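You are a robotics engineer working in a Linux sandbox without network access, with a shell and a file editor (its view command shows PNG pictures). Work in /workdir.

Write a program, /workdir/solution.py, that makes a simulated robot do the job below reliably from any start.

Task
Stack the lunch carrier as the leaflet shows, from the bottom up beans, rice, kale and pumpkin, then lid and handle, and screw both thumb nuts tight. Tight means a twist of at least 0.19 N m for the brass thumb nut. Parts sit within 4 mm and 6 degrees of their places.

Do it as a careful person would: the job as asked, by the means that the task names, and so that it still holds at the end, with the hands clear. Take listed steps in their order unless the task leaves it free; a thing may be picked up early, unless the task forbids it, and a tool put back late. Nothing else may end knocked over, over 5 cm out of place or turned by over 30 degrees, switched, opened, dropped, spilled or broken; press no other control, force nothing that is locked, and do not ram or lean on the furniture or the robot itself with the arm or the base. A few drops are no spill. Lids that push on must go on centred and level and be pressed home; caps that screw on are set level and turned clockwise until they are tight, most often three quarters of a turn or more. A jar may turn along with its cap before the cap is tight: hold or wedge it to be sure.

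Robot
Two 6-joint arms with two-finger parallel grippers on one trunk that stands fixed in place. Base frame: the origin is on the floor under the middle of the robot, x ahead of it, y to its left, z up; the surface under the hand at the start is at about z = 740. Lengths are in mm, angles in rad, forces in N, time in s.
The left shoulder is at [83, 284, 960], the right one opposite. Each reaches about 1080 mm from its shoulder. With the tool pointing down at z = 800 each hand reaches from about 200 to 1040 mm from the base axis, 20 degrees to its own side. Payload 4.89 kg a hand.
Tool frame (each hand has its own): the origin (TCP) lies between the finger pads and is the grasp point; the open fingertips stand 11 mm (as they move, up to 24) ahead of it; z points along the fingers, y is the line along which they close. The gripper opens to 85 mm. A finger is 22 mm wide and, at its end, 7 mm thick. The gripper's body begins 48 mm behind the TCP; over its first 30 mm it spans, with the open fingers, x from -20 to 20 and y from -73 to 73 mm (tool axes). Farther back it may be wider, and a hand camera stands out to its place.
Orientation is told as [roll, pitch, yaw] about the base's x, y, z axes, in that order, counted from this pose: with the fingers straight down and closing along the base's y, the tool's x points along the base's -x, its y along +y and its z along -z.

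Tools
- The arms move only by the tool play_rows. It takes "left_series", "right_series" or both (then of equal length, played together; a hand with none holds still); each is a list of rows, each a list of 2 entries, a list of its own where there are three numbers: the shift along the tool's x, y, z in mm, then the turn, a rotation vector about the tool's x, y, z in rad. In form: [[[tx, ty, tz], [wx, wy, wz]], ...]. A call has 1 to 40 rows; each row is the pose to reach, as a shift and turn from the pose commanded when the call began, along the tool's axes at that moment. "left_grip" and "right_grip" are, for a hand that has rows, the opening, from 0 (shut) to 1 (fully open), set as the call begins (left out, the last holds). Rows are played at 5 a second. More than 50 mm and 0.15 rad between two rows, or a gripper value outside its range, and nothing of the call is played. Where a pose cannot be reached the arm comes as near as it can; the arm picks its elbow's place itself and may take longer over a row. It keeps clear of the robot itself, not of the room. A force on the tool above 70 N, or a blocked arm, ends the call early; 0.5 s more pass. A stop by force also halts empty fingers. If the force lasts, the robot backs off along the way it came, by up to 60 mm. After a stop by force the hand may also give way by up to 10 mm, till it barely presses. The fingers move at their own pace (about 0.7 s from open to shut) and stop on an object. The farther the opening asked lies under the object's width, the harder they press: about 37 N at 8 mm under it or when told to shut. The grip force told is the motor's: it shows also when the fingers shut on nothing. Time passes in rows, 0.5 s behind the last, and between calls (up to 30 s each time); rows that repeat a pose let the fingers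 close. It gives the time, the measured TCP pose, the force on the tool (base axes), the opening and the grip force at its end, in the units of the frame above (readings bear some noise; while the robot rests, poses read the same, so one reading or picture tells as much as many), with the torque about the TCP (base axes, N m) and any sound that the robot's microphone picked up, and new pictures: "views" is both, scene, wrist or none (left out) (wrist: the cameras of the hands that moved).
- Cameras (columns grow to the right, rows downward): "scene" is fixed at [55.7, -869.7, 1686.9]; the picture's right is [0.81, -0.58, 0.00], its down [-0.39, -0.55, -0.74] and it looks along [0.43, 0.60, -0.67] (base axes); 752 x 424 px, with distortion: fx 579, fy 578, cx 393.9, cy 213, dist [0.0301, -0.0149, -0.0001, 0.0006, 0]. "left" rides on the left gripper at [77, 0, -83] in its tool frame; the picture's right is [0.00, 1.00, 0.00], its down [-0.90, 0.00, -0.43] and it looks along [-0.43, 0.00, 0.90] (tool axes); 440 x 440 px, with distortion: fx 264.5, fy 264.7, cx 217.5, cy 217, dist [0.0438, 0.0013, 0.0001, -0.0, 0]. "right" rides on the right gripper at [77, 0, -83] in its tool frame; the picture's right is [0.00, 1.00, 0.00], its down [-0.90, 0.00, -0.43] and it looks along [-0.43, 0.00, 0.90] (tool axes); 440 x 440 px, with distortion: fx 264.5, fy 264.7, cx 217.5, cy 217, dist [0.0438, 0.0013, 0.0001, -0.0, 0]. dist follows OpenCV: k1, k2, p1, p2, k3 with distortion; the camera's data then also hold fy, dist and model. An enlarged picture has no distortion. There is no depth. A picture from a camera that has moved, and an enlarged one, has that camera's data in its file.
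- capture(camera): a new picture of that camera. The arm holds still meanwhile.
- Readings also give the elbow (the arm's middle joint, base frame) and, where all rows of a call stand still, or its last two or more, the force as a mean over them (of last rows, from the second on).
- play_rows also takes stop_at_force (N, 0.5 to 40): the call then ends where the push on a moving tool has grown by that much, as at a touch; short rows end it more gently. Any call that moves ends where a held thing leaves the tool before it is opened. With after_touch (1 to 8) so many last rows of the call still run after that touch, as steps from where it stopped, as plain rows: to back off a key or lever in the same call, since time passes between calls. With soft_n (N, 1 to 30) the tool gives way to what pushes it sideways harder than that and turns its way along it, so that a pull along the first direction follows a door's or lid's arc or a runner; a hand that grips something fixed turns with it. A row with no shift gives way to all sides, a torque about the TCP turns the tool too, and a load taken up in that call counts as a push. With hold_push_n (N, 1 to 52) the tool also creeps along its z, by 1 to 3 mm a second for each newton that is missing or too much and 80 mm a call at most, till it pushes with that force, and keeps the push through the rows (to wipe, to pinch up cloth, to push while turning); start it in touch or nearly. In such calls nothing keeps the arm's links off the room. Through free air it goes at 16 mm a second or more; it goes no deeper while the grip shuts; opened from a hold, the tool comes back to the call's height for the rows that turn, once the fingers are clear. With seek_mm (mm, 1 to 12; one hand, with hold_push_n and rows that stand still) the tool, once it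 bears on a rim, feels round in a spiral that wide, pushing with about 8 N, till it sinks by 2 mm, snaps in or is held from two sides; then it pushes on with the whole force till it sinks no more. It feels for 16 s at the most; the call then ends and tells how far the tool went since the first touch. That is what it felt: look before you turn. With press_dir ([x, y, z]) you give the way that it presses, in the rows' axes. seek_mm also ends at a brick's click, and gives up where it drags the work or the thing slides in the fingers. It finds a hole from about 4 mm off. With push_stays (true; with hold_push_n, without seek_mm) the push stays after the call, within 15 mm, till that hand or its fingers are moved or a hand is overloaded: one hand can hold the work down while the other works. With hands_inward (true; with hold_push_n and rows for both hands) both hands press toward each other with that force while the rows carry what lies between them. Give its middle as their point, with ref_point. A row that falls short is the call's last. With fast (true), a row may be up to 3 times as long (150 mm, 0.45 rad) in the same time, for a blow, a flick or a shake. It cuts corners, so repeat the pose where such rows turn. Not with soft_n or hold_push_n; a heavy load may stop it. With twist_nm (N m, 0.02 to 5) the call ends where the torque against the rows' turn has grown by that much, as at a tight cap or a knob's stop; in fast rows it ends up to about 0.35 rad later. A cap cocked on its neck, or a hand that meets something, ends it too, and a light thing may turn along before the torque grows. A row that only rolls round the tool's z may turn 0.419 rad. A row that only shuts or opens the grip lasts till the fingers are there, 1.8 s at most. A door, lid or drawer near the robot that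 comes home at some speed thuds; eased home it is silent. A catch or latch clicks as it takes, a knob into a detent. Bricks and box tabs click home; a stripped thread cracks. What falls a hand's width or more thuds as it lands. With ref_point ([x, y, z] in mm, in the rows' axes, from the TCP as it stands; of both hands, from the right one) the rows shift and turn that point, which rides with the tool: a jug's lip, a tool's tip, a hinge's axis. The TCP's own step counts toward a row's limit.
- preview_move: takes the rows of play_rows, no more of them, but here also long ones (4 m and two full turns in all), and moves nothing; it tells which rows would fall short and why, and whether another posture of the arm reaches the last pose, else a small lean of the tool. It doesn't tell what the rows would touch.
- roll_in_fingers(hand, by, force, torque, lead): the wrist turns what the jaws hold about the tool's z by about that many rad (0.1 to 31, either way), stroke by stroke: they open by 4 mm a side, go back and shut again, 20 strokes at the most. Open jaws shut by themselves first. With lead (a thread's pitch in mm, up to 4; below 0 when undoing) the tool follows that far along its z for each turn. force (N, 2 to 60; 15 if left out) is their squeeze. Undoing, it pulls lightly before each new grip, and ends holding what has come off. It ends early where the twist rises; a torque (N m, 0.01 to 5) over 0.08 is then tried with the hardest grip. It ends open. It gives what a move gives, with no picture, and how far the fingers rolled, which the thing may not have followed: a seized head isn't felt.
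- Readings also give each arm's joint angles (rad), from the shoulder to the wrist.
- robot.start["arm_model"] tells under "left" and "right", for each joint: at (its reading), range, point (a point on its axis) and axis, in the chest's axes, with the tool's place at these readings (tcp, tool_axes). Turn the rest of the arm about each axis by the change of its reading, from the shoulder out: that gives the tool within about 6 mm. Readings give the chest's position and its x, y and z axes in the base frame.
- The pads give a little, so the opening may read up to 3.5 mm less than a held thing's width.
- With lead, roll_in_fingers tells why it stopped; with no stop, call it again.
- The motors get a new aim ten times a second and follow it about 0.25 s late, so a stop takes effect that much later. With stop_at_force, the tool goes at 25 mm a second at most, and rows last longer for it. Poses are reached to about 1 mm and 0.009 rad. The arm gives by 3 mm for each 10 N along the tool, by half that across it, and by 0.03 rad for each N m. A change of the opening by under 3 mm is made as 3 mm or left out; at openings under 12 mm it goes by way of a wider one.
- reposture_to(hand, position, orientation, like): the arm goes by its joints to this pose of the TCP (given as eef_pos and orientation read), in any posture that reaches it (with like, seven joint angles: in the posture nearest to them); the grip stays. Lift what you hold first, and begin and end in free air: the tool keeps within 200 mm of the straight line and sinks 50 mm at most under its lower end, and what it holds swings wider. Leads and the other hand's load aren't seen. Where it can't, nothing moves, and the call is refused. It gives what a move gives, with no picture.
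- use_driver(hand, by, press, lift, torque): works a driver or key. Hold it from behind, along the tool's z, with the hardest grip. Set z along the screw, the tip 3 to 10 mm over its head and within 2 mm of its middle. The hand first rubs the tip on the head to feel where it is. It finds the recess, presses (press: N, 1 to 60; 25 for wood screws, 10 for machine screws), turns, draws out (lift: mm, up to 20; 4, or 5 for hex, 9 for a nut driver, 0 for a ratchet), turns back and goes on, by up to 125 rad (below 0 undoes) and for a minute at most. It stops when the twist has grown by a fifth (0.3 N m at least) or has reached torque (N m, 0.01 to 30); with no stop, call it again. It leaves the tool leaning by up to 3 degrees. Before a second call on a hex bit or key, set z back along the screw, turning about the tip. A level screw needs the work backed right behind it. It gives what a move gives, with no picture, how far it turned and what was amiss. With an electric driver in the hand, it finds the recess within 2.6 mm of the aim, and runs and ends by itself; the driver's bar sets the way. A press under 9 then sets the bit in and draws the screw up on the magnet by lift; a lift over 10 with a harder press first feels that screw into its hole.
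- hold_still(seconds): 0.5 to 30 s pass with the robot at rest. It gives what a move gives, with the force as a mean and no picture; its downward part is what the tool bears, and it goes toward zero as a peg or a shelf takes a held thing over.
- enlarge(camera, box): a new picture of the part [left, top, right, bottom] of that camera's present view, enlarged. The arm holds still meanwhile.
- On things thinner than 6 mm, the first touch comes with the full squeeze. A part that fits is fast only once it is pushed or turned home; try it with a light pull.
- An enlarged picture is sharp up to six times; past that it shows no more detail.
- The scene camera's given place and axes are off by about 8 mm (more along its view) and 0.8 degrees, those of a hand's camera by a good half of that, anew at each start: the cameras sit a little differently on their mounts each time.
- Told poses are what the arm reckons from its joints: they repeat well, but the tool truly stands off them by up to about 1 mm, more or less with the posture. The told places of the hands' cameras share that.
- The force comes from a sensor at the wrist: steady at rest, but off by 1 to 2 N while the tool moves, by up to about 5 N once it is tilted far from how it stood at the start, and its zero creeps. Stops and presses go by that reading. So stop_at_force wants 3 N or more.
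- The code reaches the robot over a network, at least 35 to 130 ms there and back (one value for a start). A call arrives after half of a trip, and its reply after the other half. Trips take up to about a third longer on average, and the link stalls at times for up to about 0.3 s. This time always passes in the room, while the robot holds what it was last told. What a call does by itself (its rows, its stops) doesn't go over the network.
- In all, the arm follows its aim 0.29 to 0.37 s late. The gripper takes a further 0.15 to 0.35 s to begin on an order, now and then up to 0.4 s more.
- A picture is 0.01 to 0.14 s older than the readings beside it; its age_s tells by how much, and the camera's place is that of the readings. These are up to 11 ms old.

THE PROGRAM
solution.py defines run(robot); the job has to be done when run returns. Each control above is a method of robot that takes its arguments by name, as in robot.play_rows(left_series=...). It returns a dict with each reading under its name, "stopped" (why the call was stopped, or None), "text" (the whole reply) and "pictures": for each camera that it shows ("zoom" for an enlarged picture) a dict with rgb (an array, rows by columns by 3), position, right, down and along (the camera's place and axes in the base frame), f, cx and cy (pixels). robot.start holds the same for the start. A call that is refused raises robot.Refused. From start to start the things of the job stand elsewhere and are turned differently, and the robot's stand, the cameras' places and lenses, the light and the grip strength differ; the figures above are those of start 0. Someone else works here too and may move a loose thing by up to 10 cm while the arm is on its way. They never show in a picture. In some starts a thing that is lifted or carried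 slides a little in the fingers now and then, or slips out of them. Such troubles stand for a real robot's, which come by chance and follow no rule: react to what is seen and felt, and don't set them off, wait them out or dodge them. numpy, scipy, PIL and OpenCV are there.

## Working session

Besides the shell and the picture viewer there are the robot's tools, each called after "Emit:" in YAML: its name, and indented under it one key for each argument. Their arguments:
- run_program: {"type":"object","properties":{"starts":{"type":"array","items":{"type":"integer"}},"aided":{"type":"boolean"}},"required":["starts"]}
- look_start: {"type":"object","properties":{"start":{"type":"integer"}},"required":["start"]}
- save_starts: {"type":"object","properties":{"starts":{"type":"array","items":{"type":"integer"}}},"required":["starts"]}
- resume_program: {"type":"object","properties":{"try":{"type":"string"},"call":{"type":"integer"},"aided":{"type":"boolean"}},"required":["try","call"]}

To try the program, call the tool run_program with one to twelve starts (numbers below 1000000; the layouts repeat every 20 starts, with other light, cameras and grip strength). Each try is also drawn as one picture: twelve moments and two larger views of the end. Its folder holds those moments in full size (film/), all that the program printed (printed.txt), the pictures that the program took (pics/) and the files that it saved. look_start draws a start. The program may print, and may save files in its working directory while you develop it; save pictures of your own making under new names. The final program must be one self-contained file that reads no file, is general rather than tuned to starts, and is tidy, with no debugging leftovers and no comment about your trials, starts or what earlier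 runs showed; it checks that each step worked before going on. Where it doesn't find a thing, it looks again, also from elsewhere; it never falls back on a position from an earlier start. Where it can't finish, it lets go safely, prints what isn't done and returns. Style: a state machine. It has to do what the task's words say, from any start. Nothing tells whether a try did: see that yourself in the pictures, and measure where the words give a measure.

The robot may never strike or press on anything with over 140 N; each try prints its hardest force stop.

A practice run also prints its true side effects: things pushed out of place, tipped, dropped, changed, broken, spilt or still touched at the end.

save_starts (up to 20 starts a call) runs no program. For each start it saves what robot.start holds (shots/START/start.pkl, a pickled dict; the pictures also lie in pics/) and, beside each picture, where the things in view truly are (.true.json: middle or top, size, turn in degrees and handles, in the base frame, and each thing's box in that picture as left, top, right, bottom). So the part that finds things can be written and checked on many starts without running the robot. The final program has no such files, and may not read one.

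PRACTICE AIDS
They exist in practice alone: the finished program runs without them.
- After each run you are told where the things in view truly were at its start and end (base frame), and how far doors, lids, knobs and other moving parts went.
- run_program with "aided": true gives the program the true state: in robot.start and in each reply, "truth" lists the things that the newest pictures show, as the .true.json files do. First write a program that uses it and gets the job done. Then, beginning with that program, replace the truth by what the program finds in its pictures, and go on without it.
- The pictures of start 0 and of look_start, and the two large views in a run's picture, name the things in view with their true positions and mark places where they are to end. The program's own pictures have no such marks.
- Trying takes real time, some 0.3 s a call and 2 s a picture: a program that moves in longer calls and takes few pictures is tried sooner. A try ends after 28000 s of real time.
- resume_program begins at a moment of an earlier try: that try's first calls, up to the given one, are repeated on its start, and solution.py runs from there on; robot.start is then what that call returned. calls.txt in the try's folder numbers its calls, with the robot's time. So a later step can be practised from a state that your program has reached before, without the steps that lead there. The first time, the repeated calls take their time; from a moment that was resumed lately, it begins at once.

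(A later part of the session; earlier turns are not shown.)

```bash
cd /workdir && ls && ls src dev runs | head -100 && cat src/10_head.py src/20_shapes.py
```

```text
data
dev
pics
runs
shots
solution.py
src
start0
v
dev:
ba.py
base.py
c1.py
c2.py
e1.py
e2.py
e3.py
e4.py
e5.py
e6.py
e7.py
e8.py
g1.py
g2.py
mont.py
vt.py

runs:
002_start1
003_start1
004_start1
005_start1
006_start1
007_start5
008_start5
009_start5
010_start5
011_start5
012_start5
013_start5
014_start5
015_start5
016_start20
016_start21
016_start22
016_start23
016_start24
016_start25
016_start26
016_start27
016_start28
016_start29

src:
10_head.py
20_shapes.py
30_fit.py
50_hand.py
"""Stack the four-tier lunch carrier and screw its two thumb nuts tight."""
import itertools
import math
from collections import namedtuple

import cv2
import numpy as np
from scipy.spatial.transform import Rotation

TABLE = 740.0
EAR = 69.0            # from a part's middle to each of its two holes
ROD_TOP = 189.0       # above the table


# ---------------------------------------------------------------- poses (4 x 4)

def rigid(place=(0, 0, 0), turn=(0, 0, 0)):
    pose = np.eye(4)
    pose[:3, :3] = Rotation.from_rotvec(np.array(turn, float)).as_matrix()
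    pose[:3, 3] = place
    return pose


def upright(x, y, z, yaw=0.0):
    return rigid((x, y, z), (0, 0, yaw))


def pointing_down(x, y, z, yaw=0.0):
    return upright(x, y, z, yaw) @ np.diag([-1.0, 1.0, -1.0, 1.0])


def shifted(pose, dx=0.0, dy=0.0, dz=0.0):
    return rigid((dx, dy, dz)) @ pose


def inverse(pose):
    return np.linalg.inv(pose)


def apply(pose, points):
    return np.asarray(points, float) @ pose[:3, :3].T + pose[:3, 3]


def turn_of(pose):
    return Rotation.from_matrix(pose[:3, :3]).as_rotvec()


def yaw_of(pose):
    """Heading of a part or of the tool, taken from its y axis."""
    return math.atan2(-pose[0, 1], pose[1, 1])


def lean_of(pose):
    return math.acos(min(1.0, abs(pose[2, 2])))


def wrapped(angle, near=0.0, period=2 * math.pi):
    return near + (angle - near + period / 2) % period - period / 2


def distance(a, b):
    """Between two poses, seen from above."""
    return float(np.linalg.norm(a[:2, 3] - b[:2, 3]))


# ---------------------------------------------------------------- shapes

class Solid:
    """A cylinder (maybe oval or bored) or a box, with the edges that show in pictures.

    edges: t top, b bottom, s sides, i top of the bore.
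    """

    def __init__(self, pose, half, curved, bore=0.0, edges='', weight=1.0):
        self.pose, self.half, self.curved = pose, np.array(half, float), curved
        self.bore, self.edges, self.weight = bore, edges, weight

    def moved(self, pose, edges=True):
        return Solid(pose @ self.pose, self.half, self.curved, self.bore,
                     self.edges if edges else '', self.weight)

    def outline(self, eye, step):
        """Points on the edges as seen from the eye, and the edges' directions there."""
        a, b, h = self.half
        runs, lines = [], []
        if self.curved:
            for kind, ra, rb, z in (('t', a, b, h), ('b', a, b, -h), ('i', self.bore, self.bore, h)):
                if kind in self.edges:
                    t = np.linspace(0, 2 * math.pi, max(16, int(math.pi * (ra + rb) / step)), endpoint=False)
                    runs.append((np.c_[ra * np.cos(t), rb * np.sin(t), 0 * t + z],
                                 np.c_[-np.sin(t), rb / ra * np.cos(t), 0 * t]))
            ex, ey = apply(inverse(self.pose), eye)[:2] / (a, b)
            spread = math.acos(1 / max(1.0, math.hypot(ex, ey)))
            corners = [(a * math.cos(t), b * math.sin(t))
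                       for t in (math.atan2(ey, ex) + spread, math.atan2(ey, ex) - spread)]
        else:
            corners = [(a, b), (-a, b), (-a, -b), (a, -b)]
            for kind, z in (('t', h), ('b', -h)):
                if kind in self.edges:
                    lines += [((*corners[k - 1], z), (*corners[k], z)) for k in range(4)]
        if 's' in self.edges:
            lines += [((*c, -h), (*c, h)) for c in corners]
        for start, end in np.array(lines, float):
            length = np.linalg.norm(end - start)
            count = max(2, int(length / step))
            t = (np.arange(count)[:, None] + 0.5) / count
            runs.append((start + t * (end - start), np.tile((end - start) / length, (count, 1))))
        points, along = (np.concatenate(column) for column in zip(*runs))
        return apply(self.pose, points), along @ self.pose[:3, :3].T

    def hides(self, points, eye, margin):
        """Which of the points this solid, grown by the margin, hides from the eye."""
        local = inverse(self.pose)
        start = apply(local, points)
        ray = apply(local, eye) - start + 1e-9
        half = self.half + margin

        def within_oval(radii):
            o, d = start[:, :2] / radii, ray[:, :2] / radii
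            dd, od = (d * d).sum(1), (o * d).sum(1)
            root = np.sqrt(np.maximum(od * od - dd * ((o * o).sum(1) - 1), 0))
            return (-od - root) / dd, (-od + root) / dd

        near, far = (-half - start) / ray, (half - start) / ray
        enter = np.maximum(np.minimum(near, far).max(1), 0)
        leave = np.minimum(np.maximum(near, far).min(1), 1)
        if self.curved:
            first, last = within_oval(half[:2])
            enter, leave = np.maximum(enter, first), np.minimum(leave, last)
        hidden = enter < leave
        if self.bore:
            first, last = within_oval(np.full(2, self.bore - margin))
            hidden &= (enter < first) | (leave > last)
        return hidden


def drum(radius, z0, z1, edges='', x=0.0, bore=0.0, radius_y=None, weight=1.0):
    return Solid(rigid((x, 0, (z0 + z1) / 2)), (radius, radius_y or radius, (z1 - z0) / 2),
                 True, bore, edges, weight)


def block(xs, ys, zs, edges=''):
    spans = np.array([xs, ys, zs], float)
    return Solid(rigid(spans.mean(1)), np.abs(spans[:, 1] - spans[:, 0]) / 2, False, edges=edges)


def moved(shape, pose, edges=True):
    return [solid.moved(pose, edges) for solid in shape]


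def at_both_ends(*solids):
    return list(solids) + moved(solids, upright(0, 0, 0, math.pi))


# Each part stands on z = 0 with its holes along x.
TIN = [drum(50, 6, 42, 'tsi', bore=47), drum(46, 0, 20)] + at_both_ends(
    drum(11.5, 28, 40, 'tbsi', EAR, 4.25, weight=2), block((50, 60), (-8, 8), (28, 40), 't'))
LID = [drum(50, 6, 12, 'ts'), drum(45, 0, 6), drum(7, 12, 23), drum(12, 23, 36, 'ts')] + at_both_ends(
    drum(11.5, 6, 14, 'tbsi', EAR, 4.25, weight=2), block((46, 60), (-9, 9), (6, 14), 't'))
HANDLE = [Solid(rigid((0, 0, 58), (0, math.pi / 2, 0)), (9, 9, 32), True, edges='s')] + at_both_ends(
    drum(11.5, 0, 8, 'tbsi', EAR, 4.25, weight=2), block((32, 60), (-9, 9), (5, 8), 't'),
    block((32, 35), (-9, 9), (8, 68), 'ts'))
NUT = [drum(12.8, 4, 17, 'tsi', bore=3.25), drum(8, 0, 4)]
FRAME = [drum(88, 0, 12, 'tb', radius_y=60), drum(50, 12, 16, 'ti', bore=46)] + at_both_ends(
    drum(3, 12, 178, 's', EAR), drum(3, 178, ROD_TOP - 1, 's', EAR, weight=3), drum(2, ROD_TOP - 1, ROD_TOP, 't', EAR))


def gripper_shape(gap):
    """The fingers and their linkage in the tool frame, as far as they get into the camera's way."""
    tip = 24.5 - 13 * (gap / 85) ** 2
    inner = gap / 2
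    return at_both_ends(block((-12, 12), (inner - 1, inner + 9), (tip - 45, tip)),
                        block((-9, 9), (inner, inner + 17), (tip - 45, tip - 4)),
                        block((-20, 20), (max(inner - 12, 0), 75), (-130, tip - 42)))
```

```bash
cd /workdir && cat src/30_fit.py src/50_hand.py
```

```text
# ---------------------------------------------------------------- fitting shapes to pictures

CAMERA_MOUNT = rigid((76.75, 0, -83.2))
CAMERA_MOUNT[:3, :3] = np.array([[0, 1, 0], [-0.90269, 0, -0.43029], [-0.43029, 0, 0.90269]]).T

Fit = namedtuple('Fit', 'pose match mount')


def camera_pose(picture):
    pose = rigid(picture['position'])
    pose[:3, :3] = Rotation.from_matrix(np.c_[picture['right'], picture['down'], picture['along']]).as_matrix()
    return pose


class View:
    """An undistorted picture, the pose of what carries its camera, and the solids in its way."""

    def __init__(self, picture, carrier, mount, screens=()):
        self.rgb = np.asarray(picture['rgb'])
        self.image = cv2.GaussianBlur(self.rgb.astype(np.float32), (0, 0), 0.8)
        self.f, self.centre = picture['f'], np.array([picture['cx'], picture['cy']])
        self.carrier, self.mount, self.screens = carrier, mount, list(screens)

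    @property
    def eye(self):
        return (self.carrier @ self.mount)[:3, 3]

    def project(self, points, mount=None):
        """Pixels of base-frame points, and their depths."""
        seen = apply(inverse(self.carrier @ (self.mount if mount is None else mount)), points)
        depth = np.maximum(seen[..., 2:], 1.0)
        return self.centre + self.f * seen[..., :2] / depth, depth[..., 0]

    def shows(self, points, border=2):
        """Which base-frame points lie in the picture and behind no screen."""
        pixels, depth = self.project(points)
        size = np.array(self.rgb.shape[1::-1])
        shown = (depth > 20) & (pixels > border).all(-1) & (pixels < size - 1 - border).all(-1)
        for solid in self.screens:
            shown &= ~solid.hides(points, self.eye, 1.0)
        return shown

    def sample(self, image, pixels):
        pixels = pixels.astype(np.float32)
        return cv2.remap(image, pixels[..., 0], pixels[..., 1], cv2.INTER_LINEAR, borderMode=cv2.BORDER_REPLICATE)

    def edges_of(self, shape, pose, spacing=4.0):
        """The shape's visible edge points (in its own frame), their normals in the picture and weights."""
        eye = apply(inverse(pose), self.eye)
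        found = [(np.zeros((0, 3)), np.zeros((0, 3)), np.zeros(0), np.zeros(0))]
        for index, solid in enumerate(shape):
            if solid.edges:
                step = spacing * np.linalg.norm(eye - solid.pose[:3, 3]) / self.f
                points, along = solid.outline(eye, step)
                found.append((points, along, np.full(len(points), solid.weight), np.full(len(points), index)))
        points, along, weights, owner = (np.concatenate(column) for column in zip(*found))
        keep = self.shows(apply(pose, points))
        for index, solid in enumerate(shape):
            rest = np.flatnonzero(keep)
            own = owner[rest] == index
            keep[rest[own]] = ~solid.hides(points[rest[own]], eye, -0.1)
            keep[rest[~own]] = ~solid.hides(points[rest[~own]], eye, 0.3)
        points, along, weights = points[keep], along[keep], weights[keep]
        tangent = self.project(apply(pose, points + 0.1 * along))[0] - self.project(apply(pose, points))[0]
        tangent /= np.linalg.norm(tangent, axis=1, keepdims=True) + 1e-12
        return points, np.c_[-tangent[:, 1], tangent[:, 0]], weights

    def edges_near(self, pixels, normals, reach, count=4):
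        """For each pixel, the clearest edges along its normal: their offsets and strengths (0 to 1)."""
        offsets = np.arange(-reach - 1.5, reach + 1.6, 0.5)
        line = pixels[:, None] + offsets[None, :, None] * normals[:, None]
        aside = np.c_[normals[:, 1], -normals[:, 0]][:, None]
        profile = sum(self.sample(self.image, line + k * aside) for k in (-1.5, 0, 1.5)) / 3
        slope = np.linalg.norm(profile[:, 2:] - profile[:, :-2], axis=2)
        slope *= 100 / (30 + profile[:, 1:-1].mean(2))
        left, mid, right = slope[:, :-2], slope[:, 1:-1], slope[:, 2:]
        peaks = np.where((mid > left) & (mid >= right), mid, 0)
        exact = offsets[2:-2] + 0.25 * (right - left) / np.maximum(2 * mid - left - right, 1e-6)
        best = np.argsort(-peaks, axis=1)[:, :count]
        height = np.take_along_axis(peaks, best, 1)
        strength = height ** 2 / (height ** 2 + 5.0 ** 2) * np.sqrt(height / (height[:, :1] + 1e-6))
        return np.where(height > 0, np.take_along_axis(exact, best, 1), 0), strength

    def grain(self, blur):
        """The direction of the edges at each pixel, as a vector of twice their angle."""
        gx = cv2.Sobel(self.image, cv2.CV_32F, 1, 0, scale=0.125)
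        gy = cv2.Sobel(self.image, cv2.CV_32F, 0, 1, scale=0.125)
        xx, yy, xy = (gx * gx).sum(2), (gy * gy).sum(2), (gx * gy).sum(2)
        floor = (0.06 * (30 + self.image.mean(2))) ** 2
        field = np.dstack([xx - yy, 2 * xy]) / (xx + yy + floor)[..., None]
        return cv2.GaussianBlur(field, (0, 0), blur)


def fit(shape, pose, views, slack, blurs=(4, 2.5, 1.5, 1, 1), mount_slack=None):
    """Pull a shape onto the edges in the views.

    slack: how far the pose may be off, along (mm) and about (rad) its own axes.
    mount_slack: the same for the camera's mount, which is then found too.
    match is the share of the shape's edges that the pictures bear out.
    """
    sigma = np.array(list(slack) + list(mount_slack or ()), float)
    state, match = np.zeros(len(sigma)), 0.0

    def unpack(x):
        x = x * sigma
        mount = views[0].mount @ rigid(x[6:9], x[9:]) if mount_slack else None
        return pose @ rigid(x[:3], x[3:6]), mount

    for blur in blurs:
        now, mount = unpack(state)
        nearby = [unpack(state + 1e-3 * axis) for axis in np.eye(len(sigma))]
        rows = []
        for view in views:
            points, normals, weights = view.edges_of(shape, now)
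            if len(points):
                pixels, depth = view.project(apply(now, points), mount)
                slopes = [((view.project(apply(p, points), m)[0] - pixels) * normals).sum(1) * 1e3 for p, m in nearby]
                rows.append((np.transpose(slopes), *view.edges_near(pixels, normals, 3 * blur), weights, view.f / depth))
        if not rows:
            return Fit(pose, 0.0, None)
        jacobian, offsets, strengths, weights, scale = (np.concatenate(column) for column in zip(*rows))
        width = np.maximum(blur, 0.12 * scale)[:, None]
        step = np.zeros(len(sigma))
        for _ in range(6):
            odds = strengths * np.exp(-0.5 * ((offsets - (jacobian @ step)[:, None]) / width) ** 2)
            trust = odds / (odds.sum(1, keepdims=True) + 0.1)
            gain = weights / (2.0 * blur) ** 2
            normal = jacobian.T @ (jacobian * (gain * trust.sum(1))[:, None]) + np.eye(len(sigma))
            step = np.linalg.solve(normal, jacobian.T @ (gain * (trust * offsets).sum(1)) - state)
        state += step
        match = float(np.average(odds.max(1) > 0.25, weights=weights))
    found, mount = unpack(state)
    return Fit(found, match, mount)


def search(shape, guess, view, reach, swing, keep=3):
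    """The likeliest poses within reach (mm) and swing (rad) of a guess, by trying them all."""
    scale = view.f / view.project(guess[:3, 3])[1]
    stride = max(1.5 / scale, reach / 14)
    grain = view.grain(max(1.5, stride * scale * 0.7))
    steps = np.arange(-(reach // stride), reach // stride + 1) * stride
    shifts = np.array([(dx, dy, 0) for dx in steps for dy in steps])
    turns = int(swing * EAR / max(stride, 2.0))
    tried = []
    for turn in np.linspace(-swing, swing, 2 * turns + 1) if turns else [0.0]:
        pose = guess @ upright(0, 0, 0, turn)
        points, normals, weights = view.edges_of(shape, pose, spacing=7.0)
        if len(points):
            seen = view.sample(grain, view.project(apply(pose, points)[None] + shifts[:, None])[0])
            wanted = np.c_[normals[:, 0] ** 2 - normals[:, 1] ** 2, 2 * normals[:, 0] * normals[:, 1]]
            scores = (seen * wanted).sum(2) @ weights / (weights.sum() + 20)
            tried += [(scores[k], shifted(pose, *shifts[k])) for k in np.argsort(-scores)[:12]]
    best = []
    for _, pose in sorted(tried, key=lambda entry: -entry[0]):
        if len(best) < keep and all(ends_apart(pose, other) > 2.5 * stride + 1 for other in best):
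            best.append(pose)
    return best


def ends_apart(a, b):
    """How far the holes of a part in one pose lie from those in another, seen from above."""
    ends_a, ends_b = (apply(pose, [(EAR, 0, 0), (-EAR, 0, 0)])[:, :2] for pose in (a, b))
    return min(np.linalg.norm(ends_a - ends, axis=1).max() for ends in (ends_b, ends_b[::-1]))


def locate(shape, guess, views, slack, reach, swing):
    """Search in the first view, then fit to all of them."""
    fits = [fit(shape, pose, views, slack) for pose in search(shape, guess, views[0], reach, swing)]
    return max(fits, key=lambda found: found.match, default=Fit(guess, 0.0, None))


# ---------------------------------------------------------------- one arm

class Setback(Exception):
    """A step didn't work out; the message says how."""


class Hand:
    """An arm with its gripper and camera. Poses are those of the tool, in the base frame."""

    def __init__(self, robot, side):
        self.robot, self.side = robot, side
        self.outward = 1 if side == 'left' else -1
        self.mount = CAMERA_MOUNT
        self.lens = robot.start['pictures'][side]
        self.load = []                      # the solids that it holds, in the tool frame
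        self.note(robot.start)

    def note(self, reply):
        """Take over this arm's readings from a reply."""
        def read(name):
            return reply[f'{self.side}_{name}']

        turn = Rotation.from_euler('xyz', read('orientation')).as_rotvec()
        self.pose = rigid(read('eef_pos'), turn) @ pointing_down(0, 0, 0)
        self.force = np.array(read('contact_force'), float)
        self.twist = float(read('moment')[2])
        self.gap = float(read('finger_gap'))
        return reply

    def play(self, rows, opening=None, **options):
        """Play rows (poses relative to the present one); tells why they were stopped, if so."""
        options[f'{self.side}_series'] = [[row[:3, 3].tolist(), turn_of(row).tolist()] for row in rows]
        if opening is not None:
            options[f'{self.side}_grip'] = min(1.0, opening / 85.0)
        return self.note(self.robot.play_rows(**options))['stopped']

    def rows_to(self, goal, pace):
        """A straight, gently starting and ending path; the wrist never turns through its dead sector."""
        start = self.pose
        yaws = [wrapped(yaw_of(pose), -0.3 * self.outward) for pose in (start, goal)]
        tilts = [turn_of(inverse(pointing_down(0, 0, 0, yaw)) @ pose) for yaw, pose in zip(yaws, (start, goal))]
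        way = np.linalg.norm(goal[:3, 3] - start[:3, 3])
        turn = abs(yaws[1] - yaws[0]) + np.linalg.norm(tilts[1] - tilts[0])
        count = math.ceil(max(way / pace, turn / 0.13, 0.1))
        speeds = [1.0] * count if count < 3 else [0.4] + [1.0] * count + [0.4]
        rows = []
        for share in np.cumsum(speeds) / sum(speeds):
            place, yaw, tilt = (a + share * (b - a) for a, b in ((start[:3, 3], goal[:3, 3]), yaws, tilts))
            rows.append(inverse(start) @ pointing_down(*place, yaw) @ rigid(turn=tilt))
        return rows

    def go(self, goal, pace=40.0, opening=None, **options):
        """Move to a pose, by pace mm a row at most; tells why it was stopped, if so."""
        while True:
            rows = self.rows_to(goal, pace)
            stopped = self.play(rows[:22], opening, **options)
            if stopped or len(rows) <= 22:
                return stopped

    def travel(self, goal, opening=None):
        """A move through free air, which has to arrive."""
        stopped = self.go(goal, 28.0 if self.load else 45.0, opening)
        if stopped or np.linalg.norm(self.pose[:3, 3] - goal[:3, 3]) > 12:
            raise Setback(f'the {self.side} hand did not arrive ({stopped or "out of reach"})')

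    def settle(self, goal, within=0.3):
        """Arrive, and take out what error is left."""
        self.travel(goal)
        for _ in range(3):
            error = inverse(goal) @ self.pose
            if max(np.linalg.norm(error[:2, 3]), EAR * np.linalg.norm(turn_of(error))) < within:
                break
            self.travel(goal)

    def set_jaws(self, opening):
        return self.play([np.eye(4)] * 3, opening)

    def look(self, points=None):
        """A view of the given base-frame points, enlarged to fit them, or else the whole picture."""
        width = self.lens['rgb'].shape[1]
        corner, side = np.zeros(2), width
        if points is not None:
            pixels = np.clip(View(self.lens, self.pose, self.mount).project(points)[0], 0, width)
            side = int(np.clip(np.ptp(pixels, axis=0).max() * 1.06 + 8, width / 6 + 1, width))
            corner = np.clip((pixels.min(0) + pixels.max(0) - side) / 2, 0, width - side)
        left, top = (int(value) for value in corner)
        picture = self.robot.enlarge(camera=self.side, box=[left, top, left + side, top + side])['pictures']['zoom']
        self.pose[:3, :3] = (camera_pose(picture) @ inverse(CAMERA_MOUNT))[:3, :3]     # finer than the reading
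        screens = moved(gripper_shape(self.gap) + self.load, self.pose)
        return View(picture, self.pose.copy(), self.mount, screens)
```

```bash
cd /workdir && cat dev/vt.py dev/ba.py dev/c2.py dev/mont.py
```

```text
import glob, pickle, sys, time
src = ''.join(open(f).read() for f in sorted(glob.glob('/workdir/src/*.py')))
exec(compile(src, 'src', 'exec'))
from PIL import Image
np.set_printoptions(precision=2, suppress=True, linewidth=200)
def overlay(view, shape, pose, scale=1, col=(255,0,255)):
    im = cv2.resize(view.rgb, None, fx=scale, fy=scale, interpolation=cv2.INTER_CUBIC).copy()
    pts, nrm, w = view.edges_of(shape, pose)
    for u, v in view.project(apply(pose, pts))[0]:
        cv2.circle(im, (int(((u + .5) * scale - .5) * 16), int(((v + .5) * scale - .5) * 16)), 12, col, -1, cv2.LINE_AA, 4)
    return im
def sheet(ims, cols, out='/workdir/v/a.png'):
    w, h = max(i.shape[1] for i in ims), max(i.shape[0] for i in ims)
    M = Image.new('RGB', (w * cols, h * ((len(ims) + cols - 1) // cols)))
    for k, i in enumerate(ims): M.paste(Image.fromarray(i), ((k % cols) * w, (k // cols) * h))
    M.save(out)
def true_pose(truth, name, k=0):
    t = [x for x in truth if name in x['name']][k]
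    return upright(t['centre'][0], t['centre'][1], t['foot_top_z'][0], math.radians(t['yaw']))
def say(p): return '(%.2f %.2f %.2f yaw %.2f tilt %.2f %.2f)' % (*p[:3, 3], math.degrees(yaw_of(p)), math.degrees(p[2,0]), math.degrees(p[2,1]))
def saym(m):
    d = inverse(CAMERA_MOUNT) @ m
    return '%s %s' % (d[:3, 3], turn_of(d) * 1000)
exec(open('/workdir/dev/vt.py').read())
D0 = dict(ear=69, t_r=50, t_rs=50, t_top=42, t_bore=47, t_lo=6, e_r=11.5, e_bore=4.25, te0=28, te1=40, tn=8,
          l_r=50, l0=6, l1=12, k_r=12, k0=23, k1=36, le0=6, le1=14, ln=9, lnx=46,
          b_z=59, b_r=9.5, he1=8, hp=9, hu0=32, hu1=35, hu=9, htop=68,
          n_r=12.8, n_b=3.25, n0=4, n1=17, fa=88, fb=60, f1=12, r_o=50, r_i=46, r1=16, rod=3, thr=3, tip=2, top=189, th0=178)
def build(d):
    g = type('o', (), d)
    return dict(
     tin=[drum(g.t_r, 30, g.t_top, 'ti', bore=g.t_bore), drum(g.t_rs, g.t_lo, 29, 'bs', bore=46), drum(46, 0, 20)] + at_both_ends(
        drum(g.e_r, g.te0, g.te1, 'tbsi', g.ear, g.e_bore, weight=2), block((50, 60), (-g.tn, g.tn), (g.te0, g.te1), 't')),
     lid=[drum(g.l_r, g.l0, g.l1, 'tsb'), drum(45, 0, 5), drum(7, 12, 22), drum(g.k_r, g.k0, g.k1, 'tsb')] + at_both_ends(
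        drum(g.e_r, g.le0, g.le1, 'tbsi', g.ear, g.e_bore, weight=2), block((g.lnx, 60), (-g.ln, g.ln), (g.le0, g.le1), 't')),
     handle=[Solid(rigid((0, 0, g.b_z), (0, math.pi / 2, 0)), (g.b_r, g.b_r, 31), True, edges='s')] + at_both_ends(
        drum(g.e_r, 0, g.he1, 'tbsi', g.ear, g.e_bore, weight=2), block((32, 60), (-g.hp, g.hp), (5, g.he1), 't'), block((48, 60), (-8, 8), (0, 5)),
        block((g.hu0, g.hu1), (-g.hu, g.hu), (8, g.htop), 'ts')),
     nut=[drum(g.n_r, g.n0, g.n1, 'tbsi', bore=g.n_b), drum(8, 0, 3)],
     frame=[drum(g.fa, 0, g.f1, 'tb', radius_y=g.fb), drum(g.r_o, 12, g.r1, 'ti', bore=g.r_i)] + at_both_ends(
        drum(g.rod, 12, 177, 's', g.ear), drum(g.thr, g.th0, 187.5, 's', g.ear, weight=3), drum(g.tip, 188, g.top, 't', g.ear)))
def outline_all(shape, eye, steps):
    return np.concatenate([s.outline(eye, st)[0] for s, st in zip(shape, steps) if s.edges])
def ba(groups, mounts, d, fixed=(), blurs=(3, 2, 1.5, 1, 1, 1), dsig=0.7):
    """groups: list of dict(kind, pose, views=[(view, mountkey)], slack)"""
    keys = [k for k in d if k not in fixed]; mk = list(mounts)
    n = len(keys) + 6 * len(mk) + 6 * len(groups)
    sig = np.r_[[dsig] * len(keys), [4, 4, 4, .008, .008, .008] * len(mk), np.concatenate([g['slack'] for g in groups])]
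    x = np.zeros(n); o1 = len(keys); o2 = o1 + 6 * len(mk)
    for blur in blurs:
        v = x * sig
        dd = dict(d); dd.update({k: d[k] + v[i] for i, k in enumerate(keys)})
        S = build(dd); Sp = [build({**dd, k: dd[k] + 1e-4}) for k in keys]
        H = np.eye(n); b = -x.copy(); ms = []
        for gi, g in enumerate(groups):
            pv = v[o2 + 6 * gi:o2 + 6 * gi + 6]; P = lambda q: g['pose'] @ rigid(q[:3], q[3:])
            g['now'] = P(pv); shape = S[g['kind']]; mm = []
            for view, key in g['views']:
                mi = o1 + 6 * mk.index(key); mv = v[mi:mi + 6]; M = lambda q: mounts[key] @ rigid(q[:3], q[3:])
                view.mount = M(mv)
                pts, nrm, w = view.edges_of(shape + g.get('extra', []), g['now'])
                if not len(pts): continue
                eye = apply(inverse(g['now']), view.eye)
                steps = [4 * np.linalg.norm(eye - s.pose[:3, 3]) / view.f for s in shape]
                allp = outline_all(shape, eye, steps)
                idx = np.argmin(((pts[:, None] - allp[None]) ** 2).sum(2), 1)
                pix, dep = view.project(apply(g['now'], pts))
                J = np.zeros((len(pts), n)); pr = lambda p, pose, m: ((view.project(apply(pose, p), m)[0] - pix) * nrm).sum(1)
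                for i, k in enumerate(keys):
                    q = outline_all(Sp[i][g['kind']], eye, steps)
                    if q.shape == allp.shape and np.any(q != allp): J[:, i] = pr(q[idx], g['now'], None) / 1e-4 * sig[i]
                for i in range(6):
                    e = np.eye(6)[i] * 1e-3
                    J[:, mi + i] = pr(pts, g['now'], M(mv + e * sig[mi + i])) * 1e3
                    J[:, o2 + 6 * gi + i] = pr(pts, P(pv + e * sig[o2 + 6 * gi + i]), None) * 1e3
                off, st = view.edges_near(pix, nrm, 3 * blur)
                odds = st * np.exp(-.5 * (off / np.maximum(blur, .12 * view.f / dep)[:, None]) ** 2); tr = odds / (odds.sum(1, keepdims=True) + .1)
                gain = w / (1.0 * blur) ** 2
                H += J.T @ (J * (gain * tr.sum(1))[:, None]); b += J.T @ (gain * (tr * off).sum(1)); mm.append(np.average(odds.max(1) > .25, weights=w))
            g['match'] = np.round(mm, 2)
        x += np.linalg.solve(H, b)
    sd = np.sqrt(np.diag(np.linalg.inv(H))) * sig; v = x * sig
    return {**d, **{k: d[k] + v[i] for i, k in enumerate(keys)}}, dict(zip(keys, sd)), {k: mounts[k] @ rigid(v[o1 + 6 * i:o1 + 6 * i + 3], v[o1 + 6 * i + 3:o1 + 6 * i + 6]) for i, k in enumerate(mk)}
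import pickle
def run(robot):
    log = []
    def truth(name): return [x for x in robot.capture(camera='scene')['truth'] if name in x['name']]
    real = robot.enlarge
    last = {}
    def enl(**k):
        last['r'] = real(**k); return last['r']
    robot.enlarge = enl
    def shot(h, tag, pts=None):
        v = h.look(pts)
        log.append(dict(tag=tag, side=h.side, pic=last['r']['pictures']['zoom'], truth=last['r']['truth'], tool=v.carrier, gap=h.gap))
    hands = [Hand(robot, 'left'), Hand(robot, 'right')]
    allt = {t['name']: t for t in robot.start['truth']}
    F = allt['lunch carrier frame']; fx, fy = F['centre'][:2]; fa = math.radians(F['yaw'])
    for h in hands:
        h.set_jaws(0); h.play([np.eye(4)] * 2); print(h.side, 'shut', robot.hold_still(seconds=0.5)[h.side + '_grip_force'], end=' ')
        for x in (715, 505):
            h.travel(pointing_down(x, 270 * h.outward, 1180), opening=85); shot(h, 'survey')
        h.travel(pointing_down(340, h.outward * max(430, h.outward * fy + 350), 1180))
    frame = upright(fx, fy, TABLE, fa)
    box = apply(frame, [(sx * 92, sy * 64, 0) for sx in (-1, 1) for sy in (-1, 1)] + [(sx * 80, sy * 10, 197) for sx in (-1, 1) for sy in (-1, 1)])
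    for h in hands:
        park = h.pose.copy()
        mid = -0.3 * h.outward
        for yaw, x, y, z in ((-1.9, 30, -50, 1040), (-1.0, 10, 60, 1075), (0, -25, 0, 1120), (0.0, 20, -70, 1050), (1.0, 35, 0, 1030), (1.9, 15, 55, 1060)):
            h.travel(pointing_down(fx, fy, z, mid + yaw) @ rigid((-x, -y, 0))); h.play([np.eye(4)])
            shot(h, 'calib', box)
            for s in (-1, 1):
                pts = apply(frame, [(s * EAR + dx, dy, z) for dx in (-12, 12) for dy in (-12, 12) for z in (150, 200)])
                if View(h.lens, h.pose, h.mount, moved(gripper_shape(85), h.pose)).shows(apply(frame, [(s * EAR, 0, 185)])).all(): shot(h, 'tip', pts)
        h.travel(park)
    pickle.dump(log, open('log.pkl', 'wb'))
import sys
from PIL import Image
out, cols, scale = sys.argv[1], int(sys.argv[2]), float(sys.argv[3])
ims = [Image.open(f).convert('RGB') for f in sys.argv[4:]]
ims = [i.resize((int(i.width*scale), int(i.height*scale)), Image.LANCZOS) for i in ims]
w, h = max(i.width for i in ims), max(i.height for i in ims)
rows = (len(ims)+cols-1)//cols
M = Image.new('RGB', (w*cols, h*rows))
for k, i in enumerate(ims): M.paste(i, ((k%cols)*w, (k//cols)*h))
M.save(out)
```

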